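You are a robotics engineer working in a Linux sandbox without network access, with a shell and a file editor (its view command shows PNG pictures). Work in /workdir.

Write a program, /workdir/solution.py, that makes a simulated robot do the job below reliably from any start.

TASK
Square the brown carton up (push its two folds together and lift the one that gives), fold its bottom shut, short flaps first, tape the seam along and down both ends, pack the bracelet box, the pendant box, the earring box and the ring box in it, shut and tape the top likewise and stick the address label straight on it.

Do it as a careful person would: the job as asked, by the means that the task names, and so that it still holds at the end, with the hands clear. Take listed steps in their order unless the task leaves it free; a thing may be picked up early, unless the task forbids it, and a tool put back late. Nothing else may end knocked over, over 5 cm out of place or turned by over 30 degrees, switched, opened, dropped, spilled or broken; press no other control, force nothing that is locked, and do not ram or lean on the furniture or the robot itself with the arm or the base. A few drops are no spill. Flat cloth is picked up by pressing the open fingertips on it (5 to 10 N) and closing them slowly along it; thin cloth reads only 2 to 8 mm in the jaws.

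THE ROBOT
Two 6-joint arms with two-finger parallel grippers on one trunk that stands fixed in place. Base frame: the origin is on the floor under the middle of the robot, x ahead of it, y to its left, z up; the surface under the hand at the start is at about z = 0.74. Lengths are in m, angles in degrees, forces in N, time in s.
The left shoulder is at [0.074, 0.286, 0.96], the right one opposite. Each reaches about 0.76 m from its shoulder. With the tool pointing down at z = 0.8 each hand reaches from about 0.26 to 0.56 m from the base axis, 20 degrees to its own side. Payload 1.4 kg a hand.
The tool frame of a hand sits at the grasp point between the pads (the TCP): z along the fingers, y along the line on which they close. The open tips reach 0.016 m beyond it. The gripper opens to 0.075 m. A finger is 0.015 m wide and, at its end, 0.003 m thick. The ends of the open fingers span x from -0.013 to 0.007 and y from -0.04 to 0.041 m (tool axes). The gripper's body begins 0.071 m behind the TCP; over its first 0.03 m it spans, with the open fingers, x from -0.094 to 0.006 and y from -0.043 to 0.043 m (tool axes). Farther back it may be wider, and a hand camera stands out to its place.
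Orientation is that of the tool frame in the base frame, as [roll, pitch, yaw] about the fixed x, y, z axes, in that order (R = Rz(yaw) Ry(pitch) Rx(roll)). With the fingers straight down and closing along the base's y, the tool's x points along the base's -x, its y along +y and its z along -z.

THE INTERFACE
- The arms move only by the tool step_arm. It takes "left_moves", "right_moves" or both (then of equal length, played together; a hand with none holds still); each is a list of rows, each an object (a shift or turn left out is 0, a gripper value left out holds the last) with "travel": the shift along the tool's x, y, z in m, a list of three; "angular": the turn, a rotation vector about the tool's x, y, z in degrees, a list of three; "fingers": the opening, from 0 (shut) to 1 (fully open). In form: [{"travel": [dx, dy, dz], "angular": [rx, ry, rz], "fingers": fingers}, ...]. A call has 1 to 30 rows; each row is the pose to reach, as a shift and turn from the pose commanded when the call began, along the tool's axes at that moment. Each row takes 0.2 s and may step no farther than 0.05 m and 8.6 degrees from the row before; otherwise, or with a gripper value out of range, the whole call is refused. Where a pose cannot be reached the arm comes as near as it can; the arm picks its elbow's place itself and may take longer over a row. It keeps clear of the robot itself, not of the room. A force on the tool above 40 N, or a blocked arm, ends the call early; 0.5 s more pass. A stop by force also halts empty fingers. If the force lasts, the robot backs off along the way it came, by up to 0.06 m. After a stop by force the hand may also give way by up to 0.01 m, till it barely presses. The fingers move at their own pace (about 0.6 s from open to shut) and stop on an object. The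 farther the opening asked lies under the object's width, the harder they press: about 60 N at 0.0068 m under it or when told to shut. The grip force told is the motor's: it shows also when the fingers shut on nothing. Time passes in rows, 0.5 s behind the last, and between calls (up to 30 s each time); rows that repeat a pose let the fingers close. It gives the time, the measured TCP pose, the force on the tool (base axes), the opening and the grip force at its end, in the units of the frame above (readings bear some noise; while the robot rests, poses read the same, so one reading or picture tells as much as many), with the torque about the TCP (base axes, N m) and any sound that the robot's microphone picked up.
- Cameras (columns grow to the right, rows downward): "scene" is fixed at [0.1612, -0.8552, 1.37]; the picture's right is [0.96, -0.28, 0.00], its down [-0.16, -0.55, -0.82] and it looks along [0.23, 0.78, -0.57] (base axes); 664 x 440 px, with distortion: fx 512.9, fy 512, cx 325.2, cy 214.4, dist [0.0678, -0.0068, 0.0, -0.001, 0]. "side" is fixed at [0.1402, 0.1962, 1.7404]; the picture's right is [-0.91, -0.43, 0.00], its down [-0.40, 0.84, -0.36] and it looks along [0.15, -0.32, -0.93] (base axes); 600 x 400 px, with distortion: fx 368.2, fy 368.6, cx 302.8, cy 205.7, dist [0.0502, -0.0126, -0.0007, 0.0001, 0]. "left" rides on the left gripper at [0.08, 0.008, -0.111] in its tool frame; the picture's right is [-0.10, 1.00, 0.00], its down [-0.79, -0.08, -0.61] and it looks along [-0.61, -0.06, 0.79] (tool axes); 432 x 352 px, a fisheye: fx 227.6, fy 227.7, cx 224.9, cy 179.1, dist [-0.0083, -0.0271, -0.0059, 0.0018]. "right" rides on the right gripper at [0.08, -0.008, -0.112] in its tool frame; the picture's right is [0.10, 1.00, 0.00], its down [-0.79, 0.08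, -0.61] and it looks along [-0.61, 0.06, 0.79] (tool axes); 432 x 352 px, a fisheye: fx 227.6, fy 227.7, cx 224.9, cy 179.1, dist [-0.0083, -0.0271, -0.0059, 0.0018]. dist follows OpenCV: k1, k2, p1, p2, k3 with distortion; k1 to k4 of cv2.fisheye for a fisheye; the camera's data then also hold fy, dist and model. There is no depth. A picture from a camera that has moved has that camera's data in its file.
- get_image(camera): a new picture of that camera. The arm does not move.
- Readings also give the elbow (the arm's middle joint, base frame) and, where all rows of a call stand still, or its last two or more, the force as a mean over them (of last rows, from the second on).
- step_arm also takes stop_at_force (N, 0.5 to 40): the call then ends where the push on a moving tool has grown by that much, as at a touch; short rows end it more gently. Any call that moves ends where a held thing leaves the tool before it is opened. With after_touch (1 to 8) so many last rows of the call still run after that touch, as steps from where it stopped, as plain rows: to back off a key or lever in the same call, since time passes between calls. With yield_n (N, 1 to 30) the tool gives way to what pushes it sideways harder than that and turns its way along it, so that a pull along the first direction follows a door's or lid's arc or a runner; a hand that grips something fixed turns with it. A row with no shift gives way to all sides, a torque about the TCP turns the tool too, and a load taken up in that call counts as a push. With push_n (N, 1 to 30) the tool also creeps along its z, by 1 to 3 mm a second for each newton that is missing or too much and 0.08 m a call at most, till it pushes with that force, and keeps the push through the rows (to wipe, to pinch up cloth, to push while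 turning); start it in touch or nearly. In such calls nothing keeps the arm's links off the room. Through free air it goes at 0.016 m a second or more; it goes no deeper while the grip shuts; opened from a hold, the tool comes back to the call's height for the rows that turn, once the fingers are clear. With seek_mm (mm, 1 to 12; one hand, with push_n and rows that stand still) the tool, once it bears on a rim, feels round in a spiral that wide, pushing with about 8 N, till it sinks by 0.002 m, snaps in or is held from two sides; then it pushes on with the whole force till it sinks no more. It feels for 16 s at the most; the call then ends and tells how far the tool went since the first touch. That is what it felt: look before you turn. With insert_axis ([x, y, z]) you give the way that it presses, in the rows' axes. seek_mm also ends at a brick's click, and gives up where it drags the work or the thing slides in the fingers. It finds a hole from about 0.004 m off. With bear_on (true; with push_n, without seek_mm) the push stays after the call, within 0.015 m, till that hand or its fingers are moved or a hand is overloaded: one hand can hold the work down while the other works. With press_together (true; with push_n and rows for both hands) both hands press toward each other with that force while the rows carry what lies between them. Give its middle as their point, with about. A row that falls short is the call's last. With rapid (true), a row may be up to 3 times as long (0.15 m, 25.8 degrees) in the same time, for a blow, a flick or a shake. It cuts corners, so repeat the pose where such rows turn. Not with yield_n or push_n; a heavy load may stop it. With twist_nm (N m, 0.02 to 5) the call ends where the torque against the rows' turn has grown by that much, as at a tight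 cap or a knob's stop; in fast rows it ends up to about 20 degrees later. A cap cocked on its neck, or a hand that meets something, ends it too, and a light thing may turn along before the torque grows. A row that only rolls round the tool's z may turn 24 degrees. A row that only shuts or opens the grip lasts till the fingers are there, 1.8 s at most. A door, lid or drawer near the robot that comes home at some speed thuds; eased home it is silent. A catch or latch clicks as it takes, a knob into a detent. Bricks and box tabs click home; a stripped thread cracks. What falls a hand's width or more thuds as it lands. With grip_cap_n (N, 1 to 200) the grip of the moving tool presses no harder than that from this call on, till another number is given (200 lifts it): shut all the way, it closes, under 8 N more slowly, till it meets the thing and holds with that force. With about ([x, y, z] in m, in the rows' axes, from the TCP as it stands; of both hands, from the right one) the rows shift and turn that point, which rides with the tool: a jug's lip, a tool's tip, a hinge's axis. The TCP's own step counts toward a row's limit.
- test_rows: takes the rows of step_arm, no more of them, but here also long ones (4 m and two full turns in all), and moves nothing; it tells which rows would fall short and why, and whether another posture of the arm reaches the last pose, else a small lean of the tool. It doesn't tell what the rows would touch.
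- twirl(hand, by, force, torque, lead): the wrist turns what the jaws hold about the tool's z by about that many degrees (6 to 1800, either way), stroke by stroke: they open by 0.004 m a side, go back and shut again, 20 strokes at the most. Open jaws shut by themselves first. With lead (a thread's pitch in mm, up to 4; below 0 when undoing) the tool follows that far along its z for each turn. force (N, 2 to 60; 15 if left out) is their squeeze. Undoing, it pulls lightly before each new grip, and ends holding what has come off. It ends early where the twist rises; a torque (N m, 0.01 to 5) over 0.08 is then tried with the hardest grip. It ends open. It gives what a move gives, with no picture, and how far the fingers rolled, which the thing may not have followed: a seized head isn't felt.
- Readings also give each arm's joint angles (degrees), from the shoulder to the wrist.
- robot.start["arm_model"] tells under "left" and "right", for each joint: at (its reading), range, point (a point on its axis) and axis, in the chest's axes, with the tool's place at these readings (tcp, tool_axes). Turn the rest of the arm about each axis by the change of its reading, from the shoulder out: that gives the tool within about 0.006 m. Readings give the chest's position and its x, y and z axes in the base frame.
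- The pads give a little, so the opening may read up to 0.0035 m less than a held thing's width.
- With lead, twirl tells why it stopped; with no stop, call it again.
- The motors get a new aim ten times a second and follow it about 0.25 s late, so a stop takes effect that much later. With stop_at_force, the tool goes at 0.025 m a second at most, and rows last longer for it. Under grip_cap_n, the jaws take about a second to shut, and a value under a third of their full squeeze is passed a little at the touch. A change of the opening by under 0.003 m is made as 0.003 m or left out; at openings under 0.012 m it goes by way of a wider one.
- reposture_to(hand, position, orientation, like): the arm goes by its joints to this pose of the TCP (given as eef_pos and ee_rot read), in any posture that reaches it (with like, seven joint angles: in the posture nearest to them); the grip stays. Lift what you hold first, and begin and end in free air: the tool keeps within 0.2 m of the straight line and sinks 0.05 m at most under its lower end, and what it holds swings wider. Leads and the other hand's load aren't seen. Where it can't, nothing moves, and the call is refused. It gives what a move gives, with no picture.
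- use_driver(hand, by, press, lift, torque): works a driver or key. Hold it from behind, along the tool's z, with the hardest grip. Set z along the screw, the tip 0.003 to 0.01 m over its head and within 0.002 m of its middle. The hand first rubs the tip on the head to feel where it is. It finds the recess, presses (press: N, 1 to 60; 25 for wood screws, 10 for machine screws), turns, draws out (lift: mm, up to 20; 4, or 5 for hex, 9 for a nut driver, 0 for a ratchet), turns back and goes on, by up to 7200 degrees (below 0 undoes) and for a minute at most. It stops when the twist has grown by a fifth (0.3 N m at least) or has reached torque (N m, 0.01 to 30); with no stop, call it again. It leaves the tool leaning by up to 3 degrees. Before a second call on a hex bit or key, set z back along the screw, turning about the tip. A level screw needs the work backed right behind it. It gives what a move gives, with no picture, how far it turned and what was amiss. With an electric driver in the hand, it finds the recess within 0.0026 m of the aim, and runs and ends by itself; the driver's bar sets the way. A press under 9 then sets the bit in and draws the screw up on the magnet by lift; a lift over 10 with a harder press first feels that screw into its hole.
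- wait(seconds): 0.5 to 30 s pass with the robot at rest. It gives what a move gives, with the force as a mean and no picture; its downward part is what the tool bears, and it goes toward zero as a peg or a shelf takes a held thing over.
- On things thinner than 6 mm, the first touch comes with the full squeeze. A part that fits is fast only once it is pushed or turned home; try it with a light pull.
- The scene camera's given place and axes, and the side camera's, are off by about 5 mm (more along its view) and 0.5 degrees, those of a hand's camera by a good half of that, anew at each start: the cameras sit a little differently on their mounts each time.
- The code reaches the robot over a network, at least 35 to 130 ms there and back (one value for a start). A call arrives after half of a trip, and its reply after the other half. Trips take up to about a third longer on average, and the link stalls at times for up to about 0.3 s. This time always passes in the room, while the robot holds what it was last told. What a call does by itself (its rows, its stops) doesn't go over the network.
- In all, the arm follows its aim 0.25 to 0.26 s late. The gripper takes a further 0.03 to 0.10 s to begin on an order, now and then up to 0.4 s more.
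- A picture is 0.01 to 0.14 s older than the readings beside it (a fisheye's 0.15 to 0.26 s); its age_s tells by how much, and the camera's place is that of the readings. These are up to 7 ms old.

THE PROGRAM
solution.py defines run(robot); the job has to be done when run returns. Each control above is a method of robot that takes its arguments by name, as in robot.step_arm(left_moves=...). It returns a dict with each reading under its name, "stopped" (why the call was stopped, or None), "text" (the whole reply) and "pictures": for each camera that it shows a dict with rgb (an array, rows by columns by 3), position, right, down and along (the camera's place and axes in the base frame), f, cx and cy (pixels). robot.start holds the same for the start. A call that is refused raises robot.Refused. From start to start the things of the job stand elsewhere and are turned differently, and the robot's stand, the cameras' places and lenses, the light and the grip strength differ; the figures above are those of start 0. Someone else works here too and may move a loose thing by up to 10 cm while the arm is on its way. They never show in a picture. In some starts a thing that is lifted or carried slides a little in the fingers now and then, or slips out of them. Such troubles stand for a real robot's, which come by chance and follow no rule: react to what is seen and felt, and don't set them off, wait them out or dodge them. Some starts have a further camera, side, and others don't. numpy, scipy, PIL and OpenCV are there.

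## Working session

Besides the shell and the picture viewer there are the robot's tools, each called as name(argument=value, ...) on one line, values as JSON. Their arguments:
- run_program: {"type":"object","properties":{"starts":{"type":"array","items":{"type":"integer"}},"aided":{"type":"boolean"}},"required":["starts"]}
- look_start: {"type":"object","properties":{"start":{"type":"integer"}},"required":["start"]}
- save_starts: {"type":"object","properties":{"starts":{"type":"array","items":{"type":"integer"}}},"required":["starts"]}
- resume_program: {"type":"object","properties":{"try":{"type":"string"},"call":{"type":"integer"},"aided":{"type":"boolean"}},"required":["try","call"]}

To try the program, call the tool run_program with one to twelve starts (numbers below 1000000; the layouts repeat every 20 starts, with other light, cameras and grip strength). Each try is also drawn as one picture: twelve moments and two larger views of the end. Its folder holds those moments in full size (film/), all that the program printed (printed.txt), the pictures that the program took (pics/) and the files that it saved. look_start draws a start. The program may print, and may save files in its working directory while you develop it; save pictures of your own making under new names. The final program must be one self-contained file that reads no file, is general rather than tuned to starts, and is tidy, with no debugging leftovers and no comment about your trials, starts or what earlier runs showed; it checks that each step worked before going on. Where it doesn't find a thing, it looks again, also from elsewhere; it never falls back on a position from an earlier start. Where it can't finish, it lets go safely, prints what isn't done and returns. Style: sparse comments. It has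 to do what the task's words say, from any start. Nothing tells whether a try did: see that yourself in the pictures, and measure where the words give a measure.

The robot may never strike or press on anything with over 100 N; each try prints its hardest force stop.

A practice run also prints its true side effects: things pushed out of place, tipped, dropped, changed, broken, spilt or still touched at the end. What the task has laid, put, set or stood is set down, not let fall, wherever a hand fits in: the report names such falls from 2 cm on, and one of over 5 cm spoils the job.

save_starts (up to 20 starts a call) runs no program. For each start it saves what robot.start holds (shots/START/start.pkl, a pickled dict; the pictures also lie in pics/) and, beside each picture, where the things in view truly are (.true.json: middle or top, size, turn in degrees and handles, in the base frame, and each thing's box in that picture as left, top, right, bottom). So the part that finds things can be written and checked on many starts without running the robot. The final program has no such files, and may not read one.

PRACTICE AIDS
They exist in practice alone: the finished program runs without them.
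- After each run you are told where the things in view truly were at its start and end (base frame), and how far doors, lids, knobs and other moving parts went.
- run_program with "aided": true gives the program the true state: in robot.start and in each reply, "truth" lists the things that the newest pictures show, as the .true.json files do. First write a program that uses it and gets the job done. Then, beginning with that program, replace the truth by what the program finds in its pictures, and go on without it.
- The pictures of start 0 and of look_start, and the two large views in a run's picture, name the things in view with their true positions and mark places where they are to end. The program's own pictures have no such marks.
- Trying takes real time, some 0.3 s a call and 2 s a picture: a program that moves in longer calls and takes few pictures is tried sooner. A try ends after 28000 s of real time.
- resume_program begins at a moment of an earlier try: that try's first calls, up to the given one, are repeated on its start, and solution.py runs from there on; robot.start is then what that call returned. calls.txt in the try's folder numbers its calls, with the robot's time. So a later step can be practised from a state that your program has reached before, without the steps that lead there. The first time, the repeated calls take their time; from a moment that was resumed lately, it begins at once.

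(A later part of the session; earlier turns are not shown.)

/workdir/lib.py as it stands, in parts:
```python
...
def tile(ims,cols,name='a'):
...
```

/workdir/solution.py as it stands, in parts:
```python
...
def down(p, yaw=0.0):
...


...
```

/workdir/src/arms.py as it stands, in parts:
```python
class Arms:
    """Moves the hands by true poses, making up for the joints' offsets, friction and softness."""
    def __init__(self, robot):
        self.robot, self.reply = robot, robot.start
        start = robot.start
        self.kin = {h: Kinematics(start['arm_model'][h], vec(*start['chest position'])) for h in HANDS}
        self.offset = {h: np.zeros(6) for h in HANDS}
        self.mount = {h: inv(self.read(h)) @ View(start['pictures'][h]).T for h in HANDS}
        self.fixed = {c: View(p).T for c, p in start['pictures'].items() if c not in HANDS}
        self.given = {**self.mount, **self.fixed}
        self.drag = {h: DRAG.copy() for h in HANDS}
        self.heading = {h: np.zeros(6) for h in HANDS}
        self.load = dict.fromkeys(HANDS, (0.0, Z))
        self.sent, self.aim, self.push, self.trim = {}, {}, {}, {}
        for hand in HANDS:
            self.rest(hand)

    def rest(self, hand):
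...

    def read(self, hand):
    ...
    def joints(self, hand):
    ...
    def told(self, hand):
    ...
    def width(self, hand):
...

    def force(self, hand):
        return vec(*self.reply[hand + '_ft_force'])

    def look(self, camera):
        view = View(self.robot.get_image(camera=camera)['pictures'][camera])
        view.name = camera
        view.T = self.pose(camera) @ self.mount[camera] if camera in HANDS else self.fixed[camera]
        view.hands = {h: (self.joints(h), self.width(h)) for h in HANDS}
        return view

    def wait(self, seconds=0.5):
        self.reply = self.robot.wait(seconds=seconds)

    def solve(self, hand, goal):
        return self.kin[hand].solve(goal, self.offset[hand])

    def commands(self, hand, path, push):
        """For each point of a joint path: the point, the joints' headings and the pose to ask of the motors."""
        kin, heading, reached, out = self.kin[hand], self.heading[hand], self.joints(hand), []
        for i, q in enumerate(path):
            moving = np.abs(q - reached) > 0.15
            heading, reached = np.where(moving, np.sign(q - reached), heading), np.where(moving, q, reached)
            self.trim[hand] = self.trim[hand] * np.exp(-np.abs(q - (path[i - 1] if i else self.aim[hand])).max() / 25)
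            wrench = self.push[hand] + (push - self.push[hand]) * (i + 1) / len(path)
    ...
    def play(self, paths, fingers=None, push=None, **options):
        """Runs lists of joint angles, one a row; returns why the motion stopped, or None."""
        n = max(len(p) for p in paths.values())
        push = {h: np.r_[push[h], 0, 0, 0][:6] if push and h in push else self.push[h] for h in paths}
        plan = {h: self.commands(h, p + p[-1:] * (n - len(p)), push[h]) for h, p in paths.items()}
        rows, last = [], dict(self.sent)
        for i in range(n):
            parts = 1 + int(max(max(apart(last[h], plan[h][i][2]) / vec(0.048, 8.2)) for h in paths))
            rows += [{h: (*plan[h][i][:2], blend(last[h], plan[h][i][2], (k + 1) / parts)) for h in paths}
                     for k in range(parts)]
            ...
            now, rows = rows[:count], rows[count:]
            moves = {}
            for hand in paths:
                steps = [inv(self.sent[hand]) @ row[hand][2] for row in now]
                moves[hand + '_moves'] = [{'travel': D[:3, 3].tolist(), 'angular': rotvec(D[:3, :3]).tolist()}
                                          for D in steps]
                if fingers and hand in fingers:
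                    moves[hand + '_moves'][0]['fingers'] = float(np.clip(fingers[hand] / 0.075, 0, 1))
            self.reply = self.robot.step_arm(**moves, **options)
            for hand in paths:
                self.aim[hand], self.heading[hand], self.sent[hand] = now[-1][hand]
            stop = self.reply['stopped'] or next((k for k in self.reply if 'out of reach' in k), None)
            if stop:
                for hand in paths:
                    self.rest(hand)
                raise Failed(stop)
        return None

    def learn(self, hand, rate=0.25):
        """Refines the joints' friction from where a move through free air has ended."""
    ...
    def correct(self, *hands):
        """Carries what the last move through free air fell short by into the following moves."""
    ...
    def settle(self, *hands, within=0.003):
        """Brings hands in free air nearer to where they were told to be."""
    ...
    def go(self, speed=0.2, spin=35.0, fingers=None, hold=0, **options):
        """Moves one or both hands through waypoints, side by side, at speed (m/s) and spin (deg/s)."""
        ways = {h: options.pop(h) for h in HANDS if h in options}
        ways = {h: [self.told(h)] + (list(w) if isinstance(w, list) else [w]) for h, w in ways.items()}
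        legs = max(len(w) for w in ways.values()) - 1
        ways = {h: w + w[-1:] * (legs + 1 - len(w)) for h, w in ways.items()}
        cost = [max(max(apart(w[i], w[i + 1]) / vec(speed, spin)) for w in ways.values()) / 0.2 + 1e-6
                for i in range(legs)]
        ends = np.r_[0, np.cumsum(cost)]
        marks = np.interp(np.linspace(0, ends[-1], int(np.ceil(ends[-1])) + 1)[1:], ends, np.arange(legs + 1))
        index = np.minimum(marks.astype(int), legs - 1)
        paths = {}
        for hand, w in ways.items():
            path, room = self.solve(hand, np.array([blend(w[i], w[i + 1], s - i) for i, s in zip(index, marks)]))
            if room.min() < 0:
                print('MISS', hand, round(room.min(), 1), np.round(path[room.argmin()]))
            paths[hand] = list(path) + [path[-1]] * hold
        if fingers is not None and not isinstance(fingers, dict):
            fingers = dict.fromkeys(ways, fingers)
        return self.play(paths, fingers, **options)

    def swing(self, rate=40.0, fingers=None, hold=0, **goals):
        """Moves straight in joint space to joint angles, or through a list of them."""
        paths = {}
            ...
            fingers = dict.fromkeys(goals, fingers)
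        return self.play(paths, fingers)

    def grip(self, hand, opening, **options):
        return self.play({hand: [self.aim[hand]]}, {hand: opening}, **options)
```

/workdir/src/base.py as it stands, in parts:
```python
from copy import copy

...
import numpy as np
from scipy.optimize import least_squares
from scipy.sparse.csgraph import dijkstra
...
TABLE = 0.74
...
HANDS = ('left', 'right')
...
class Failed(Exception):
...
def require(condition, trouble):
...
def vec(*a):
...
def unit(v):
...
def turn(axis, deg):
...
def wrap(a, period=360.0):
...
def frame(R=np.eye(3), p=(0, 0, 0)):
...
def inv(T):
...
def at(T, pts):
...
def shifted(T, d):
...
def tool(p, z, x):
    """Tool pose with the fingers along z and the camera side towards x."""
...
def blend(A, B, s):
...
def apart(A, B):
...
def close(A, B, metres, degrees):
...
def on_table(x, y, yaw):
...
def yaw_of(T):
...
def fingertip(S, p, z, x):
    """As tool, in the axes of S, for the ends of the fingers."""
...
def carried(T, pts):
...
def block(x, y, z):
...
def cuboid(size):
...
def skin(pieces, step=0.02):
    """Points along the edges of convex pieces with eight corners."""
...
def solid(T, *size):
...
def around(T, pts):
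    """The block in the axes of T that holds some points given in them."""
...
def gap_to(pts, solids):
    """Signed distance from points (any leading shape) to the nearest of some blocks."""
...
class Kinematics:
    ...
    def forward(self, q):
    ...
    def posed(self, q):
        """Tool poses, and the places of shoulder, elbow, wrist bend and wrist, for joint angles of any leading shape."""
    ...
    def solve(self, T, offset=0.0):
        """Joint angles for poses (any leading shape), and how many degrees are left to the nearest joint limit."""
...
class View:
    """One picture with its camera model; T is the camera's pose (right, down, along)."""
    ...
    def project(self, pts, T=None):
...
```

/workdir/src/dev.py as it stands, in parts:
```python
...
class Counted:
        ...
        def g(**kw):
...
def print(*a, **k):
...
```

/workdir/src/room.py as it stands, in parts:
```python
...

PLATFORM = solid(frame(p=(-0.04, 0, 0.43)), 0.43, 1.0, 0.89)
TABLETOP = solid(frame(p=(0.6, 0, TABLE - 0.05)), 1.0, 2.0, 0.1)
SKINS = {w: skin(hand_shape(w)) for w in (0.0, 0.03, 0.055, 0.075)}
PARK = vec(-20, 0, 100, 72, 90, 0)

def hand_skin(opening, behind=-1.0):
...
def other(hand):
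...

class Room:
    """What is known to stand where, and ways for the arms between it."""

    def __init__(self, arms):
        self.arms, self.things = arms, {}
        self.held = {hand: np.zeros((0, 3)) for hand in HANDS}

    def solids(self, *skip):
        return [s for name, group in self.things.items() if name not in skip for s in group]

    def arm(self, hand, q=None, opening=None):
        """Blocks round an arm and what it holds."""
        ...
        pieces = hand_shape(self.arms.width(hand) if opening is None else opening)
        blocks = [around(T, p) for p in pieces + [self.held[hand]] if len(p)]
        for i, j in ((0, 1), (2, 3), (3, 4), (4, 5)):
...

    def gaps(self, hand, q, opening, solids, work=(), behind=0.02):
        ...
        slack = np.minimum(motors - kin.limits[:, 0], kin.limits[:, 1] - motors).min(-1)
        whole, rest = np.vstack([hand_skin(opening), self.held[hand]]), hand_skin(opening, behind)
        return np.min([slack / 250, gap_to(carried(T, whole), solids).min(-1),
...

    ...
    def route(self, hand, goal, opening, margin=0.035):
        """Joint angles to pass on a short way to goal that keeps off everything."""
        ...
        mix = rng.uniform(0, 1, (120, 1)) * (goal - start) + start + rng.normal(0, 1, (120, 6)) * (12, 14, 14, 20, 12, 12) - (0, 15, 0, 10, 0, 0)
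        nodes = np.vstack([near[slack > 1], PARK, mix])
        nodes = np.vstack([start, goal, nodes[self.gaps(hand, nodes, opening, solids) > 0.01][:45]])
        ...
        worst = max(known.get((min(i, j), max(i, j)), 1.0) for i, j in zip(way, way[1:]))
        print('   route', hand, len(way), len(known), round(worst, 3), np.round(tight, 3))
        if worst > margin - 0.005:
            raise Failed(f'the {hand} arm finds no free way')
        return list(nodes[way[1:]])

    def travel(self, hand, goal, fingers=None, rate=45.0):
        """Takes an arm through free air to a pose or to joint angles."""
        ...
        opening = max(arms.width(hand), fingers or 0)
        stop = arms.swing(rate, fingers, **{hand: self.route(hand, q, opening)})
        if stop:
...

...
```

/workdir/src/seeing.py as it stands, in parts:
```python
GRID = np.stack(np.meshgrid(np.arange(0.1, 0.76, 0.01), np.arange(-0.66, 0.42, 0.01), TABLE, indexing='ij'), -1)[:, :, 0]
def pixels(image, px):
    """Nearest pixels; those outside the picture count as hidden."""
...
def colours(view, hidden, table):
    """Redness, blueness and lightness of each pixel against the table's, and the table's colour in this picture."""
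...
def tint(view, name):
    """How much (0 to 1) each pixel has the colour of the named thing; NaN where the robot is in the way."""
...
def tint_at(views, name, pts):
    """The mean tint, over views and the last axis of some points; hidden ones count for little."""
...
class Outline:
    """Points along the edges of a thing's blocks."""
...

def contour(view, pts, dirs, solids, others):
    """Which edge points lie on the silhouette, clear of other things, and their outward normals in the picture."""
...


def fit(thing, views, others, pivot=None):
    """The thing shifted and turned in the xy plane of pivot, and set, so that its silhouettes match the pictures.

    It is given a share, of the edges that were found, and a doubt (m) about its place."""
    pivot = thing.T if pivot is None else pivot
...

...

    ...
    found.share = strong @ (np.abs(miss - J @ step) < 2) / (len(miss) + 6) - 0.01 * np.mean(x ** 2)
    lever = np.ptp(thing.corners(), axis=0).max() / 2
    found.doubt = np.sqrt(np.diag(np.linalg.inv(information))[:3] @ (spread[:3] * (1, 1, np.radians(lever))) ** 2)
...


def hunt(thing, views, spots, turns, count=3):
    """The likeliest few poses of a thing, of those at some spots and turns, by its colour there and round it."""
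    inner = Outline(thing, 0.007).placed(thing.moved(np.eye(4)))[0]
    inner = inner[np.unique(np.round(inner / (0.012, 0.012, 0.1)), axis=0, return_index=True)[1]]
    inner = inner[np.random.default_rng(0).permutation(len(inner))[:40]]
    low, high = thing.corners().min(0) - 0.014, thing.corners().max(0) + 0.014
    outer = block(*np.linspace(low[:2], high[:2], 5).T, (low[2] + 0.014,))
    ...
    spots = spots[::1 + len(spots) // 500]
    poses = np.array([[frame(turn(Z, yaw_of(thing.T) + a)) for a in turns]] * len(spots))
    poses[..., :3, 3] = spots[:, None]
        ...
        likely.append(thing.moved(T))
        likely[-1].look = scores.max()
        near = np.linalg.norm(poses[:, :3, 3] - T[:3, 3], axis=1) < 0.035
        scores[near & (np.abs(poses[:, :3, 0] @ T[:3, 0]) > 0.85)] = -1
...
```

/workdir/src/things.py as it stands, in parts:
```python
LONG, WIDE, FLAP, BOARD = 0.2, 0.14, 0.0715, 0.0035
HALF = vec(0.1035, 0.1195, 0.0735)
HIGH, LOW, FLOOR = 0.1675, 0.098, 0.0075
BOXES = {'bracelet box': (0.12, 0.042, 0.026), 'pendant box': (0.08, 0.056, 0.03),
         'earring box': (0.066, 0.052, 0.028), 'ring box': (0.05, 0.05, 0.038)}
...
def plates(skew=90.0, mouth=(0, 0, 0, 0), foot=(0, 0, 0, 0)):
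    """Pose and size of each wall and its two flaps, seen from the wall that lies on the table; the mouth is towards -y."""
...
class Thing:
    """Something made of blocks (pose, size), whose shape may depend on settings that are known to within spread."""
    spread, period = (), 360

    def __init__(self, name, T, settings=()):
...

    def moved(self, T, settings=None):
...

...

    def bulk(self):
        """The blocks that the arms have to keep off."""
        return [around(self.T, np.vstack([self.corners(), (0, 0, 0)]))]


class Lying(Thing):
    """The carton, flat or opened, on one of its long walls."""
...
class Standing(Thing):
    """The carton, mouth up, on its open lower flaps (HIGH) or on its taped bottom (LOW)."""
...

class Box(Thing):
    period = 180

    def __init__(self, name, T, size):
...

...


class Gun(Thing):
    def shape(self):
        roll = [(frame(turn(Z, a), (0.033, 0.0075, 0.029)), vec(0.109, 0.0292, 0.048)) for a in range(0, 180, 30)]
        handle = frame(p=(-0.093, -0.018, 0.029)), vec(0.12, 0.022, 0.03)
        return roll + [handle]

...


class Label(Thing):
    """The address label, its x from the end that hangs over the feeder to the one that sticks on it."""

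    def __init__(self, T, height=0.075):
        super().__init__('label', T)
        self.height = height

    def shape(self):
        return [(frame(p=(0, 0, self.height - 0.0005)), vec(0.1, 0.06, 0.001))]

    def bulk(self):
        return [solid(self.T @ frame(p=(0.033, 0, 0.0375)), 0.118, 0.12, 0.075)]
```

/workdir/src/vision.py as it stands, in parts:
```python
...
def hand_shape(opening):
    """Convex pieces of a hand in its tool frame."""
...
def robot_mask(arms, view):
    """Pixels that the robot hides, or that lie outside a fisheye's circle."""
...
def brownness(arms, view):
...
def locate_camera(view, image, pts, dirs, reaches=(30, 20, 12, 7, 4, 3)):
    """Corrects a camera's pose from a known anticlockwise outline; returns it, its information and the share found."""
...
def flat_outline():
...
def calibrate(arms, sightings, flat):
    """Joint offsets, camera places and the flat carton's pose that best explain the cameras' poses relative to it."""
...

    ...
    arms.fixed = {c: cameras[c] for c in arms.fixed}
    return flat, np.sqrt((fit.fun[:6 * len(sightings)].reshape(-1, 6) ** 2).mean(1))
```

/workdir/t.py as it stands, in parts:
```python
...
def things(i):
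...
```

```bash
cd /workdir && python3 - <<'E'
import re
s=open('src/arms.py').read()
s=s.replace("        self.sent, self.aim, self.push, self.trim = {}, {}, {}, {}\n","        self.sent, self.aim, self.push, self.trim, self.heard = {}, {}, {}, {}, []\n")
s=s.replace('''    def force(self, hand):
        return vec(*self.reply[hand + '_ft_force'])

''','''    def holds(self, hand, thickness):
        return max(0.001, thickness - 0.006) < self.width(hand) < thickness + 0.005

''')
s=s.replace('''    def look(self, camera):
        view = View(self.robot.get_image(camera=camera)['pictures'][camera])
        view.name = camera
        view.T = self.pose(camera) @ self.mount[camera] if camera in HANDS else self.fixed[camera]
        view.hands = {h: (self.joints(h), self.width(h)) for h in HANDS}
        return view
''','''    def look(self, camera):
        view = View(self.robot.get_image(camera=camera)['pictures'][camera])
        view.name, view.readings = camera, {h: (self.joints(h) - self.offset[h], self.width(h)) for h in HANDS}
        return self.placed(view)

    def placed(self, view):
        """The view with its camera and the arms where the present calibration puts them."""
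        view.hands = {h: (q + self.offset[h], opening) for h, (q, opening) in view.readings.items()}
        name = view.name
        view.T = self.kin[name].forward(view.hands[name][0]) @ self.mount[name] if name in HANDS else self.fixed[name]
        return view

    def resync(self, hand):
        """Makes the commanded pose known again after a stop; the hand has to be in free air."""
        T = self.read(hand)
        self.reply = self.robot.reposture_to(hand=hand, position=self.reply[hand + '_eef_pos'],
                                             orientation=self.reply[hand + '_ee_rot'], like=self.reply[hand + '_joint angles'])
        self.rest(hand)
        self.sent[hand] = T
''')
s=s.replace('"""Runs lists of joint angles, one a row; returns why the motion stopped, or None."""','"""Runs lists of joint angles, one a row, while the force or wrench that a hand exerts changes to push."""')
s=s.replace("            self.reply = self.robot.step_arm(**moves, **options)\n","            self.reply = self.robot.step_arm(**moves, **options)\n            self.heard += [line for line in self.reply['text'].splitlines() if line.startswith('heard')]\n")
s=s.replace("                raise Failed(stop)\n        return None\n","                raise Failed(stop)\n")
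s=s.replace("""            if room.min() < 0:
                print('MISS', hand, round(room.min(), 1), np.round(path[room.argmin()]))
""","""            require(slack.min() > -3, f'the {hand} arm cannot reach that far')
""").replace("path, room = self.solve(hand, np.array","path, slack = self.solve(hand, np.array")
s=s.replace("        return self.play(paths, fingers, **options)","        self.play(paths, fingers, **options)").replace("        return self.play(paths, fingers)","        self.play(paths, fingers)")
s=s.replace('''    def grip(self, hand, opening, **options):
        return self.play({hand: [self.aim[hand]]}, {hand: opening}, **options)
''','''    def grip(self, hand, opening, most=200):
        self.play({hand: [self.aim[hand]] * (1 if most == 200 else 5)}, {hand: opening}, grip_cap_n=most)

    def press(self, **forces):
        """Changes the downward force (N) of hands that stay where they are."""
        self.play({h: [self.aim[h]] * 3 for h in forces}, push={h: -f * Z for h, f in forces.items()})
''')
open('src/arms.py','w').write(s)

s=open('src/things.py').read()
s=s[:s.index("class Label(Thing)")]+'''class Label(Thing):
    """Its x runs from the end that hangs over the feeder to the end that sticks on it."""

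    def __init__(self, T, height):
        super().__init__('label', T)
        self.height = height

    def shape(self):
        return [(frame(p=(0, 0, self.height - 0.0005)), vec(0.1, 0.06, 0.001))]


class Feeder(Thing):
    def shape(self):
        return [(frame(p=(0.033, 0, FEEDER / 2)), vec(0.118, 0.12, FEEDER))]
'''
s=s.replace("HIGH, LOW, FLOOR = 0.1675, 0.098, 0.0075","HIGH, LOW, FLOOR, FEEDER = 0.1675, 0.098, 0.0075, 0.075")
s=s.replace('''    def bulk(self):
        """The blocks that the arms have to keep off."""
        return [around(self.T, np.vstack([self.corners(), (0, 0, 0)]))]
''','''    def extent(self):
        """Corners of the blocks that the arms have to keep off."""
        corners = np.vstack([self.corners(), (0, 0, 0)])
        return [block(*zip(corners.min(0), corners.max(0)))]

    def bulk(self):
        return [around(self.T, piece) for piece in self.extent()]
''')
s=s.replace('''    def bulk(self):
        spans = [((-0.153, -0.02), (-0.03, -0.006), (0, 0.046)), ((-0.022, 0.088), (-0.048, 0.063), (0, 0.058)),
                 ((0.088, 0.154), (-0.063, 0), (0, 0.058))]
        return [around(self.T, block(*span)) for span in spans]
''','''    def extent(self):
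        return [block((-0.153, -0.02), (-0.03, -0.006), (0.012, 0.046)), block((-0.018, 0.084), (-0.045, 0.06), (0, 0.058)),
                block((0.084, 0.154), (-0.063, -0.015), (0, 0.058))]
''')
s=s.replace("    spread, period = (), 360\n","    spread, turns = (), range(-60, 61, 15)\n").replace("class Box(Thing):\n    period = 180\n","class Box(Thing):\n    turns = range(-90, 90, 15)\n").replace("class Gun(Thing):\n","class Gun(Thing):\n    turns = range(-180, 180, 15)\n\n")
open('src/things.py','w').write(s)

s=open('src/seeing.py').read()
s=s.replace("        likely[-1].look = scores.max()\n","").replace("def hunt(thing, views, spots, turns, count=3):","def hunt(thing, views, spots, count=3):").replace("for a in turns]]","for a in thing.turns]]").replace("of those at some spots and turns,","of those at some spots,")
s=s.replace('''    inner = Outline(thing, 0.007).placed(thing.moved(np.eye(4)))[0]
    inner = inner[np.unique(np.round(inner / (0.012, 0.012, 0.1)), axis=0, return_index=True)[1]]
    inner = inner[np.random.default_rng(0).permutation(len(inner))[:40]]
''','''    inner = inside_points(thing)
''')
s=s.replace('''def contour(''','''def inside_points(thing):
    pts = Outline(thing, 0.007).placed(thing.moved(np.eye(4)))[0]
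    pts = pts[np.unique(np.round(pts / (0.012, 0.012, 0.06)), axis=0, return_index=True)[1]]
    return pts[np.random.default_rng(0).permutation(len(pts))[:40]]


def contour(''')
s=s.replace("    It is given a share, of the edges that were found, and a doubt (m) about its place.","    It is given the share of its edges that were found, how much of its colour shows, and a doubt (m) about its place.")
s=s.replace("    lever = np.ptp(","    found.colour = tint_at(views, thing.name, at(found.T, inside_points(found)))\n    lever = np.ptp(")
open('src/seeing.py','w').write(s)

s=open('src/room.py').read()
s=s[s.index("PLATFORM = "):]
s=s.replace('''        self.arms, self.things = arms, {}
        self.held = {hand: np.zeros((0, 3)) for hand in HANDS}

    def solids(self, *skip):
        return [s for name, group in self.things.items() if name not in skip for s in group]
''','''        self.arms, self.things, self.held = arms, {}, {}
        self.load = dict.fromkeys(HANDS, np.zeros((0, 3)))

    def solids(self, *skip):
        return [s for name, thing in self.things.items() if name not in skip for s in thing.bulk()]

    def attach(self, hand, thing, grip):
        """Notes that a hand holds a thing; grip is the tool's pose seen from it."""
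        self.things.pop(thing.name, None)
        self.held[hand], self.load[hand] = (thing, grip), at(inv(grip), skin(thing.extent()))

    def detach(self, hand):
        """Notes that what a hand held now lies on the table under it."""
        thing, grip = self.held.pop(hand)
        T = self.arms.pose(hand) @ inv(grip)
        self.things[thing.name] = thing.moved(on_table(*T[:2, 3], yaw_of(T)))
        self.load[hand], self.arms.load[hand] = np.zeros((0, 3)), (0.0, Z)
''')
s=s.replace("pieces + [self.held[hand]]","pieces + [self.load[hand]]").replace("hand_skin(opening), self.held[hand]]","hand_skin(opening), self.load[hand]]")
s=s.replace("        print('   route', hand, len(way), len(known), round(worst, 3), np.round(tight, 3))\n        if worst > margin - 0.005:\n            raise Failed(f'the {hand} arm finds no free way')\n","        require(worst < margin - 0.005, f'the {hand} arm finds no free way')\n")
s=s[:s.index("        stop = arms.swing(")]+'''        arms.swing(rate, fingers, hold=1, **{hand: self.route(hand, q, opening)})

    def park(self, hands=HANDS):
        for hand in hands:
            if np.abs(self.arms.aim[hand] - PARK[hand]).max() > 3:
                self.travel(hand, PARK[hand])
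'''
s=s.replace("near[slack > 1], PARK, mix","near[slack > 1], PARK[hand], mix").replace("PARK = vec(-20, 0, 100, 72, 90, 0)","PARK = dict(left=vec(-20, 0, 100, 72, 90, 0), right=vec(-20, 0, 100, 72, 90, 0))")
s=s.replace('''class Room:''','''def choose(options, gaps, what):
    """The option that leaves the most room (m)."""
    require(len(gaps) and np.max(gaps) > -0.004, f'there is no room to {what}')
    return options[int(np.argmax(gaps))]


class Room:''')
open('src/room.py','w').write(s)
s=open('src/base.py').read()
s=s.replace("from scipy.optimize","from scipy import ndimage\nfrom scipy.optimize")
open('src/base.py','w').write(s)
E
cat > src/bench.py <<'E'
def sure(thing):
    return thing.share > 0.55 and thing.colour > 0.35 and thing.doubt < 0.006


def merit(thing):
    return thing.share + 0.7 * thing.colour


class Bench(Room):
    """A room that is kept up to date from pictures."""

    def __init__(self, arms):
        super().__init__(arms)
        self.table_colours, self.latest, self.stations = {}, {}, {}
        self.inland = np.where((GRID[..., 0] > 0.2) & (GRID[..., 0] < 0.7), 1.0, 0.0)

    def develop(self, view):
        usual = self.table_colours.get(view.name, vec(-0.01, -0.09, 4.8))
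        view.colours, self.table_colours[view.name] = colours(view, robot_mask(self.arms, view), usual)
        view.tints = {}
        return view

    def pictures(self, *hands, every=False):
        """Views from the fixed cameras and those of some hands, which count most; new ones only if time has passed."""
        views, now = [], self.arms.reply['time']
        for camera in [*self.arms.fixed, *(HANDS if every else hands)]:
            if self.latest.get(camera, (None,))[0] != now:
                self.latest[camera] = now, self.develop(self.arms.look(camera))
            views.append(self.latest[camera][1])
            views[-1].doubt = 0.6 if camera in hands else 1.5
        return views

    def map_table(self, views):
        """Works out how far each spot lies inside the table's free top."""
        covered = gap_to(GRID + 0.005 * Z, self.solids()) < 0.012
        top = ndimage.binary_fill_holes(ndimage.binary_closing((tint_at(views, 'table', GRID[:, :, None]) > 0.45) | covered))
        self.inland = 0.01 * (ndimage.distance_transform_edt(top) - ndimage.distance_transform_edt(~top)) - 0.005

    def inside(self, pts):
        cells = np.moveaxis((pts - GRID[0, 0])[..., :2] / 0.01, -1, 0)
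        return ndimage.map_coordinates(self.inland, cells, order=1, mode='nearest')

    def hiding(self, name):
        """Blocks that may hide the named thing."""
        held = [s for hand, (thing, grip) in self.held.items() if thing.name != name
                for s in thing.moved(self.arms.pose(hand) @ inv(grip)).bulk()]
        return held + self.solids(name, *['feeder'] * (name == 'label'), *['label'] * (name == 'carton'))

    def search(self, guesses, views, radius=2.0):
        """The best match for any of some guesses at one thing, within radius of where they put it."""
        others, spots = self.hiding(guesses[0].name), GRID[self.inland > -0.03]
        spots = spots[gap_to(spots + 0.005 * Z, others) > 0.01]
        for guess in list(guesses):
            near = spots[np.linalg.norm(spots - guess.T[:3, 3], axis=1) < radius]
            guesses = [*guesses, *(hunt(guess, views, near) if len(near) else ())]
        return max((fit(guess, views, others) for guess in guesses), key=merit)

    def vantages(self, hand, pts, count, seed=0):
        """Varied postures, well above the table, from which a hand's camera sees some points."""
        arms, middle = self.arms, pts.mean(0)
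        view = View(arms.robot.start['pictures'][hand])
        view.name, view.hands, view.T = hand, {hand: (None, 0.075)}, arms.mount[hand]
        shown = np.pad(~robot_mask(arms, view)[15:-15, 15:-15], 15)
        bearing = np.degrees(np.arctan2(*(middle - arms.kin[hand].points[0])[1::-1])) * arms.kin[hand].axes[0, 2]
        q = np.random.default_rng(seed).uniform((bearing - 35, -5, 50, 15, 50, -85), (bearing + 15, 55, 120, 82, 130, 85), (3000, 6))
        corners = carried(arms.kin[hand].posed(q)[0], np.vstack(hand_shape(0.075)))
        low, high = corners.min(1), corners.max(1)
        q = q[(np.abs(low[:, 2] - 0.922 - 0.3 * (middle[2] - TABLE)) < 0.047) & (low[:, 0] > 0.17) & (high[:, 0] < min(middle[0] + 0.17, 0.64))]
        q = q[self.gaps(hand, q, 0.075, self.solids() + self.arm(other(hand))) > 0.02]
        if not len(q):
            return []
        cameras = arms.kin[hand].posed(q)[0] @ arms.mount[hand]
        seen = pixels(shown, view.project(carried(np.linalg.inv(cameras), pts), np.eye(4))).mean(1)
        pool = q[np.argsort(0.5 * np.linalg.norm(cameras[:, :3, 3] - middle, axis=1) - seen)[:max(count, len(q) // 5)]]
        chosen = [pool[0]]
        for _ in range(count - 1):
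            gap = np.min([np.linalg.norm((pool - q) / vec(15, 20, 25, 20, 20, 50), axis=1) for q in chosen], axis=0)
            chosen.append(pool[gap.argmax()])
        return sorted(chosen, key=lambda q: q[5])

    def look_round(self, pts, seed):
        """Views of some points from new places, and then with the arms out of the way."""
        views, free = [], [hand for hand in HANDS if hand not in self.held]
        self.park(free)
        for hand in free:
            for q in self.vantages(hand, pts, 2, seed):
                self.travel(hand, q)
                views.append(self.develop(self.arms.look(hand)))
            self.park([hand])
        return views + self.pictures(every=True)

    def glimpse(self, name, *hands):
        """Whether a thing is about where and as it is believed to be; the belief is refined if so."""
        for every in (False, True):
            found = fit(self.things[name], self.pictures(*hands, every=every), self.hiding(name))
            if sure(found) and (every or found.share > 0.75 and found.doubt < 0.003):
                self.things[name] = found
                return True
        return False

    def see(self, name, *hands, instead=()):
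        """Finds a thing where it is believed to be, else nearby or as one of instead, else from other viewpoints."""
        guesses = [self.things[name], *instead]
        if self.glimpse(name, *hands) and self.things[name].share > 0.75:
            return self.things[name]
        found = self.search(guesses, self.pictures(*hands, every=True), 0.13)
        for seed, pts in enumerate((at(guesses[0].T, cuboid((0.2, 0.2, 0))), GRID[15:50:8, 15:95:10].reshape(-1, 3))):
            if not sure(found):
                found = self.search(guesses, self.look_round(pts, seed))
        require(sure(found), f'the {name} cannot be found')
        self.things[name] = found
        return found

    def approach(self, name, plan, opening):
        """Goes to the first poses of the paths that plan gives for a thing, looks again, and follows it if it has moved."""
        arms = self.arms
        for _ in range(4):
            planned = self.things[name]
            paths = plan(planned)
            self.park([hand for hand in HANDS if hand not in paths and hand not in self.held])
            for hand, path in paths.items():
                self.travel(hand, path[0], None if hand in self.held else opening)
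            arms.settle(*paths)
            seen = self.see(name, *paths)
            if close(seen.T, planned.T, 0.015, 7) and all(close(arms.told(h), p[0], 0.002, 1) for h, p in paths.items()):
                return seen, {hand: [seen.T @ inv(planned.T) @ T for T in path] for hand, path in paths.items()}
        raise Failed(f'the {name} does not stay where it was seen')

    def seen_grip(self, hand):
        """How a hand is seen to hold its thing, which may have slid or turned between the pads."""
        (thing, grip), T = self.held[hand], self.arms.pose(hand)
        found = fit(thing.moved(T @ inv(grip)), self.pictures(hand), [], T @ frame(turn(X, 90)))
        return inv(found.T) @ T if sure(found) else grip
E
cat > src/survey.py <<'E'
def find_flat(room):
    """The flat carton, roughly, from cameras that are not calibrated yet."""
    arms, views = room.arms, []
    for _ in range(3):
        views += room.pictures(every=True)
        for view in views:
            view.doubt = 15 if view.name in HANDS else 3
        flat = room.search([Lying(on_table(0.4, -0.1, -90), 2)], views)
        if flat.share > 0.55 and flat.colour > 0.5:
            return flat.moved(flat.T, [2])
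        arms.swing(hold=1, **{hand: (arms.aim[hand] + PARK[hand]) / 2 for hand in HANDS})
    raise Failed('the carton cannot be found')


def survey(room):
    """Calibrates arms and cameras on the flat carton, and returns the pictures taken for it."""
    arms = room.arms
    flat = room.things['carton'] = find_flat(room)
    arms.swing(fingers=0.075, hold=1, **PARK)
    pts, dirs = flat_outline()
    before = room.pictures()
    views = list(before)
    for hand in HANDS:
        for q in room.vantages(hand, at(flat.T, pts[::6]), 7):
            arms.swing(**{hand: q}, hold=1)
            views.append(arms.look(hand))
            arms.learn(hand)
        arms.swing(**{hand: PARK[hand]}, hold=1)
    then, now = (fit(flat, pictures, []).T for pictures in (before, room.pictures()))
    require(close(then, now, 0.004, 1.5), 'the carton was moved meanwhile')
    images, F = [brownness(arms, view) for view in views], flat.T
    for reaches, least in (((30, 20, 12, 7, 4, 3), 0.6), ((12, 7, 4, 3), 0.5)):
        sightings = []
        for view, image in zip(views, images):
            T, information, share = locate_camera(arms.placed(view), image, at(F, pts), dirs @ F[:3, :3].T, reaches)
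            if share > least and apart(T, view.T)[0] < 0.06:
                sightings.append((view.name, view.readings.get(view.name, [None])[0], inv(F) @ T, information))
        require(sightings, 'the carton is not seen well enough')
        F = calibrate(arms, sightings, F)
    require(all(sum(s[0] == hand for s in sightings) > 2 for hand in HANDS), 'the hands cannot be calibrated')
    room.things['carton'], room.latest = flat.moved(F), {}
    return [room.develop(arms.placed(view)) for view in views]


def take_stock(room):
    """Finds everything that the job needs."""
    views, somewhere = survey(room), on_table(0.4, 0.1, 0)
    views += room.pictures(*HANDS)
    for view in views:
        view.doubt = 1.5
    room.map_table(views)
    for thing in [Gun('tape gun', on_table(0.4, -0.45, 0)), Label(somewhere, FEEDER)] + [Box(n, somewhere, s) for n, s in BOXES.items()]:
        found = room.search([thing], views)
        if not sure(found):
            views += room.look_round(at(thing.T, cuboid((0.3, 0.3, 0))), len(views))
            found = room.search([thing], views)
        require(sure(found), f'the {thing.name} cannot be found')
        room.things[thing.name] = found
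        if thing.name == 'label':
            room.things['feeder'] = Feeder('feeder', found.T)
    room.map_table(views)
E
python3 - <<'E'
v=open('/workdir/src/vision.py').read()
v=v.replace("    return flat, np.sqrt((fit.fun[:6 * len(sightings)].reshape(-1, 6) ** 2).mean(1))\n","    return flat\n")
open('/workdir/src/vision.py','w').write(v.rstrip()+'\n')
E
cat > src/boxes.py <<'E'
# Place in the carton (x, y), height of release, and how the hand holds and leans the box (tilt, shift, lean).
SLOTS = {'bracelet box': (-0.03, 0.033, 0.008, 14, -0.006, 24), 'pendant box': (-0.045, -0.017, 0.018, 11, -0.006, -11),
         'earring box': (0.048, -0.021, 0.018, 10, -0.012, -11), 'ring box': (0.062, 0.028, 0.012, 21, -0.006, 24)}


def box_grip(box, yaw, tilt, shift, lean=0):
    """Tool pose, seen from a box, with the jaws across its upper half."""
    R = turn(X, lean) @ turn(Y, -tilt)
    return fingertip(frame(turn(Z, yaw)), (shift, 0, box.size[2] - 0.014), R @ -Z, R @ X)


def box_turns(box):
    return range(0, 360, 90 if box.size[0] == box.size[1] else 180)


def packing_grips(box):
    return np.array([box_grip(box, yaw, *SLOTS[box.name][3:5]) for yaw in box_turns(box)])


def table_poses(poses):
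    """From poses at a box on the table: those well above it, just above it and at it."""
    poses = np.repeat(poses[..., None, :, :], 3, -3)
    poses[..., 0, :3, 3] += 0.05 * Z - 0.02 * poses[..., 0, :3, 2]
    poses[..., 1, :3, 3] += 0.03 * Z
    return poses


def reachable(room, hand, poses, box):
    """Room for a hand at table poses (any leading shape) round a box."""
    return room.ease(hand, table_poses(poses), 0.075, room.solids(box.name), behind=0.0).min(-1)


def free_places(room, box, zone=()):
    """Poses for a box on the table, clear of other things and of zone, and how well the right hand could pack it from each."""
    places = np.array([on_table(x, y, yaw) for x in np.arange(0.26, 0.62, 0.025) for y in np.arange(-0.45, 0.28, 0.025)
                       for yaw in range(0, 180, 30)])
    pts = carried(places, skin(box.extent()))
    places = places[(gap_to(pts, room.solids(box.name) + list(zone)).min(-1) > 0.022) & (room.inside(pts).min(-1) > 0.015)]
    return places, reachable(room, 'right', places[:, None] @ packing_grips(box), box).max(-1)


def relay_plan(room, box, places, worth, hands=HANDS):
    """The hand, its pose at the box, its grip and the place (of some, with their worth) that suit best to move a box."""
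    places, worth = np.concatenate([places, places @ frame(turn(Z, 180))]), np.tile(worth, 2)
    shifts = np.unique(np.clip((-0.025, 0, 0.025), *max(box.size[0] / 2 - 0.028, 0) * vec(-1, 1)))
    holds = [(yaw, tilt, shift) for yaw in box_turns(box) for tilt in range(-50, 51, 10) for shift in shifts]
    options, scores = [], [-1.0]
    for hand in hands:
        for lean in (0, -12, 12, -24, 24):
            gaps = np.minimum(reachable(room, hand, box.T @ np.array([box_grip(box, *h, lean) for h in holds]), box), 0.014)
            gaps -= [abs(tilt) / 12000 + abs(shift) / 12 + abs(lean) / 5000 for _, tilt, shift in holds]
            for i in np.argsort(-gaps)[:5]:
                if gaps[i] > max(*scores, -0.008) and len(places):
                    grip = box_grip(box, *holds[i])
                    there = np.minimum(reachable(room, hand, places @ grip, box), gaps[i]) + worth
                    options.append((hand, box.T @ box_grip(box, *holds[i], lean), grip, places[there.argmax()]))
                    scores.append(there.max())
    return choose(options, np.array(scores[1:]) + 0.004, f'move the {box.name}')


def take(room, name, plan):
    """Picks a box up; plan gives the hand, its pose, its grip and anything more, and what it last gave is returned."""
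    arms, plans = room.arms, []

    def paths(box):
        plans.append(plan(box))
        return {plans[-1][0]: table_poses(plans[-1][1])}

    box, path = room.approach(name, paths, 0.075)
    hand, _, grip = plans[-1][:3]
    above, near, pose = path[hand]
    arms.go(**{hand: near}, speed=0.08, hold=1)
    arms.settle(hand)
    arms.go(**{hand: pose}, speed=0.05, hold=1)
    arms.grip(hand, 0, most=40)
    require(arms.holds(hand, box.size[1]), f'the {name} was missed')
    room.attach(hand, box, grip)
    arms.go(**{hand: above}, speed=0.08, hold=1)
    require(arms.holds(hand, box.size[1]), f'the {name} has slipped')
    return plans[-1]


def put(room, hand, place):
    arms, (box, grip) = room.arms, room.held[hand]
    above, near, pose = table_poses(place @ grip)
    room.travel(hand, above)
    require(arms.holds(hand, box.size[1]), f'the {box.name} has slipped')
    sunk = TABLE - at(pose @ inv(room.seen_grip(hand)), box.extent()[0])[:, 2].min()
    pose = shifted(pose, max(sunk - 0.002, 0) * Z)
    arms.go(**{hand: shifted(pose, 0.015 * Z)}, speed=0.08, hold=1)
    arms.settle(hand)
    arms.go(**{hand: pose}, speed=0.04, hold=1)
    arms.grip(hand, 0.075)
    room.detach(hand)
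    arms.go(**{hand: [near, above]}, speed=0.1, hold=1)


def relay(room, name, zone=(), for_packing=False):
    """Moves a box out of zone, and if it can be, or must be, to where the right hand can pack it from."""

    def plan(box):
        places, ease = free_places(room, box, zone)
        keep = ease > 0.008 if for_packing and (ease > 0.008).any() else ease > -1
        worth = (np.clip(ease, -0.01, 0.025) - 0.025) / 12 - np.linalg.norm(places[:, :2, 3] - box.T[:2, 3], axis=1) / 300
        return relay_plan(room, box, places[keep], worth[keep])

    hand, _, _, place = take(room, name, plan)
    put(room, hand, place)
    see_box(room, name, hand)


def see_box(room, name, *hands):
    """Finds a box, on whichever face it lies."""
    a, b, c = BOXES[name]
    return room.see(name, *hands, instead=[Box(name, room.things[name].T, s) for s in ((a, b, c), (a, c, b), (b, c, a))])


def clear(room, zone):
    """Moves the boxes that lie in the way."""
    for name in [name for name in BOXES if name in room.things] * 2:
        box = room.things[name] if room.glimpse(name) else see_box(room, name)
        if gap_to(at(box.T, skin(box.extent(), 0.01)), zone).min() < 0.012:
            relay(room, name, zone)


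def stow(room):
    """Lowers the box in the right hand into the carton, leaning, so that hand and camera pass between the flaps."""
    arms, (box, grip) = room.arms, room.held['right']
    x, y, fall, tilt, shift, lean = SLOTS[box.name]
    place = frame(turn(X, lean) @ turn(Z, 90 - 90 * np.sign(x)), (x, y, 0)) @ frame(p=-box.size[2] / 2 * Z)
    place[2, 3] += FLOOR + fall - at(place, box.extent()[0])[:, 2].min()
    pose = place @ box_grip(box, 0, tilt, shift)
    upright = tool(*(pose[:3, i] * (1, 0, 1) for i in (3, 2, 0)))
    way = [shifted(upright, 0.17 * Z), shifted(upright, 0.09 * Z), shifted(pose, 0.03 * Z), pose]
    carton, paths = room.approach('carton', lambda carton: dict(right=[carton.T @ T for T in way]), None)
    require(arms.holds('right', box.size[1]), f'the {box.name} has slipped')
    meant, held = (at(inv(carton.T) @ paths['right'][-1] @ inv(g), box.extent()[0]) for g in (grip, room.seen_grip('right')))
    slid = vec((meant - held)[:, 0].mean(), 0, max(meant[:, 2].min() - held[:, 2].min(), 0))
    require(np.abs(slid).max() < 0.016, f'the {box.name} has slid in the fingers')
    way = [shifted(T, carton.T[:3, :3] @ slid) for T in paths['right']]
    for T in way[1:3]:
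        arms.go(right=T, speed=0.07, hold=1)
        arms.correct('right')
    arms.go(right=way[3], speed=0.04, hold=1)
    require(close(arms.pose('right'), way[3], 0.014, 6), f'the {box.name} does not go in')
    arms.grip('right', box.size[1] + 0.008)
    room.detach('right')
    del room.things[box.name]
    arms.go(right=way[2], speed=0.06)
    arms.go(right=way[1::-1], speed=0.1, hold=1)


def in_carton(room, name):
    """Whether the right hand, which is over the carton, sees the named box in it."""
    spots = at(room.things['carton'].T, block(np.arange(-0.08, 0.081, 0.01), np.arange(-0.05, 0.051, 0.01), (0.035,)))
    view = room.pictures('right')[-1]
    return np.nansum(pixels(tint(view, name), view.project(spots)) > 0.4) >= 4


def pack(room, name):
    def plan(box):
        grips = packing_grips(box)
        grip = choose(grips, reachable(room, 'right', box.T @ grips, box), f'take the {name}')
        return 'right', box.T @ grip, grip

    if name in room.things:
        box = see_box(room, name)
        for _ in range(3):
            if reachable(room, 'right', box.T @ packing_grips(box), box).max() < 0.005:
                relay(room, name, for_packing=True)
                box = room.things[name]
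        take(room, name, plan)
        stow(room)
        if not in_carton(room, name):
            room.things[name] = box
            raise Failed(f'the {name} is not in the carton')
E
cat > src/squaring.py <<'E'
STEEP, LEANING = (tool((0, 0, 0), (0.3, b, -1), (-1, 0.15, 0)) for b in (0.42, 0.8))
NAIL = max(block((-0.005, 0.007), (-0.0025, 0.0025), (0.016,)), key=lambda p: at(STEEP, p) @ (0, 1, -0.5))


def pin(F, a, b, z, T=STEEP):
    """The left hand's pose that puts the leading corner of its shut fingers at a place on the lying carton F."""
    return F @ shifted(T, vec(a, b, z) - at(T, NAIL))


def lever(F, a, z, b=-0.095, ahead=0.1):
    return fingertip(F, (a, b, z), (-0.5, ahead, -1), -Y)


def arc(F, angle, *where):
    """The right hand's pose that holds the right wall up at an angle."""
    r, out = np.interp(angle, (40, 90), (0.126, 0.115)), np.interp(angle, (40, 90), (0, 0.005))
    c, s = np.cos(np.radians(angle)), np.sin(np.radians(angle))
    return lever(F, 0.1 + r * c + out * s, 0.003 + r * s - out * c, *where)


def squaring_room(room, F):
    """Room for both hands, and for the carton, if it is squared at F."""
    fixed = room.solids('carton', *BOXES)
    left = [pin(F, 0, -0.15, 0.01), pin(F, 0, -0.135, 0), pin(F, 0, -0.135, 0.022, LEANING), pin(F, 0, -0.11, 0.004, LEANING),
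            pin(F, -0.04, -0.135, 0.03, LEANING), pin(F, -0.04, -0.15, 0.1, LEANING)]
    right = [lever(F, 0.255, 0.06), lever(F, 0.25, 0.002), arc(F, 50), arc(F, 115), arc(F, 40, -0.02, 0.2), arc(F, 140, -0.02, 0.2)]
    swept = at(F, np.vstack([Lying(F, skew).corners() for skew in (2, 140)]))
    return min(room.ease('left', np.array(left), 0, fixed).min(), room.ease('right', np.array(right), 0, fixed).min(),
               gap_to(swept, fixed).min() - 0.005, room.inside(at(F, (0, -0.14, 0))),
               lifting_plan(room, Lying(F, 90), room.stations['folding'], fixed)[0])


def drag(room, goal, spots=((-0.04, 0, 0.009), (0.18, 0, 0.012)), force=4.0):
    """Slides the flat carton to goal under two fingertips."""

    def plan(carton):
        paths, beside = {}, []
        for hand, spot, side in zip(HANDS, spots, (-1, 1)):
            way = [at(blend(carton.T, goal, s), spot) for s in np.linspace(0, 1, 4)]
            bearing = np.degrees(np.arctan2(*(way[0] - room.arms.kin[hand].points[0])[1::-1]))
            turns = [turn(Z, bearing + aside) @ turn(Y, -lean) @ turn(Z, roll)
                     for aside in (-40, -20, 0, 20, 40) for lean in (0, 10, 20, 30) for roll in (-60, -30, 0, 30, 60)]
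            poses = np.array([[fingertip(np.eye(4), p, R @ -Z, R @ -X) for p in (way[0] + 0.05 * Z, *way, way[-1] + 0.05 * Z)] for R in turns])
            aside = side * (carried(inv(carton.T) @ poses[:, 1], hand_skin(0.0))[..., 0] - 0.07)
            gaps = room.ease(hand, poses, 0.0, room.solids('carton') + beside, carton.bulk(), 0.03).min(1)
            paths[hand] = choose(poses, np.minimum(gaps, aside.min(-1)), 'drag the carton')
            beside = [s for T in paths[hand][1::3] for s in room.arm(hand, room.arms.solve(hand, T)[0], 0.0)]
        return paths

    arms = room.arms
    carton, paths = room.approach('carton', plan, 0.0)
    arms.go(**{h: shifted(p[1], 0.015 * Z) for h, p in paths.items()}, speed=0.06, hold=1)
    arms.settle(*HANDS)
    arms.go(**{h: p[1] for h, p in paths.items()}, speed=0.04, hold=1)
    arms.press(left=force, right=force)
    push = {h: force * (0.4 * unit(p[4][:3, 3] - p[1][:3, 3]) - Z) for h, p in paths.items()}
    arms.go(**{h: p[2:5] for h, p in paths.items()}, speed=0.04, hold=1, push=push)
    room.things['carton'] = carton.moved(goal)
    arms.press(left=0, right=0)
    arms.go(**{h: p[5] for h, p in paths.items()}, speed=0.08, hold=1)


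def make_room(room):
    """Moves boxes, and if need be the flat carton, so that it can be squared and then stood at the stations."""
    for _ in range(4):
        carton = room.see('carton')
        F, goal = carton.T, None
        if carton.settings[0] < 20 and squaring_room(room, F) < 0.003:
            middle = frame(p=(0.07, 0, 0))
            moves = sorted(block(np.arange(-0.04, 0.15, 0.02), np.arange(-0.1, 0.11, 0.02), range(-20, 21, 10)),
                           key=lambda m: np.linalg.norm(m / (1, 1, 400)))
            goals = [shifted(F @ middle @ frame(turn(Z, m[2])) @ inv(middle), m * (1, 1, 0)) for m in moves]
            goals = [T for T in goals if T[0, 3] > 0.37 and gap_to(at(T, carton.corners()), room.solids('carton', *BOXES)).min() > 0.025]
            gaps = []
            for T in goals[:150]:
                gaps.append(squaring_room(room, T))
                if gaps[-1] > 0.011:
                    break
            goal = choose(goals, gaps, 'square the carton')
        there = F if goal is None else goal
        swept = [solid(there @ P, *size) for P, size in plates(140)] + carton.bulk() + carton.moved(there).bulk()
        clear(room, swept + [solid(there @ frame(p=(0.04, -0.13, 0)), 0.2, 0.05, 0.06)] + station_zone(room))
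        if goal is None:
            return
        drag(room, goal)
    raise Failed('the carton does not come to where it can be squared')


def prise_open(room, lower):
    """Pins the lower layer by the ledge that its flap shows, pushes the right fold in and lifts it."""
    arms = room.arms
    carton, _ = room.approach('carton', lambda c: dict(left=[pin(c.T, 0, -0.135, 0.06)], right=[lever(c.T, 0.255, 0.06)]), 0.0)
    F = carton.T
    nail = lambda: at(inv(F) @ arms.pose('left'), NAIL)
    arms.go(left=pin(F, 0, -0.135, 0.03), right=lever(F, 0.255, 0.03), speed=0.08, hold=1)
    arms.go(left=pin(F, 0, -0.135, -0.002), right=lever(F, 0.25, 0.002), speed=0.03, hold=1)
    table = nail()[2] - 0.002 - lower
    for s in (-0.035, -0.012, 0.008):
        arms.go(left=pin(F, 0, -0.1175 + 0.9 * s, table + 0.007 - 0.3 * s), speed=0.025, hold=1)
        if s == -0.012:
            arms.correct('left')
    arms.go(left=pin(F, 0, -0.107, table), speed=0.02, hold=1)
    arms.go(left=pin(F, 0, nail()[1], table + 0.002), speed=0.02, hold=2, push=dict(left=-12 * Z))
    F = F @ frame(p=(0, nail()[1] + 0.116, 0))
    for T in (lever(F, 0.228, 0.003), arc(F, 8), arc(F, 20), arc(F, 32)):
        arms.go(right=T, speed=0.025, hold=1)
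    room.things['carton'] = carton.moved(F, [30])
    opened = room.glimpse('carton', 'right') and room.things['carton'].settings[0] > 15
    if opened:
        arms.go(left=pin(F, 0, -0.116, table + 0.002, LEANING), spin=15, hold=1)
        arms.go(right=[arc(F, a) for a in range(35, 116, 5)], speed=0.08, hold=1)
        arms.wait(5)
    end = 35 if opened else 2
    arms.go(right=[arc(F, a) for a in np.linspace(115 if opened else 32, end, 12)], speed=0.08, hold=1)
    let_go(room, F)
    room.things['carton'] = carton.moved(F, [54 if opened else 2])


def let_go(room, F):
    arms = room.arms
    arms.press(left=0)
    left, right = (arms.told(hand) for hand in HANDS)
    arms.go(left=[shifted(left, F[:3, :3] @ d) for d in ((0, -0.02, 0.015), (0, -0.04, 0.1))],
            right=[shifted(right, F[:3, :3] @ d) for d in ((0.02, 0, 0), (0.04, 0, 0.06))], speed=0.08, hold=1)


def overfold(room):
    """Pins the lower flap and holds the walls far past square for a while, so that they spring back to square."""
    arms, first = room.arms, room.things['carton'].settings[0] - 15
    carton, _ = room.approach('carton', lambda c: dict(left=[pin(c.T, -0.04, -0.15, 0.1, LEANING)],
                                                       right=[shifted(arc(c.T, first, -0.02, 0.2), 0.1 * Z)]), 0.0)
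    F = carton.T
    arms.go(left=pin(F, -0.04, -0.135, 0.03, LEANING), speed=0.1, hold=1)
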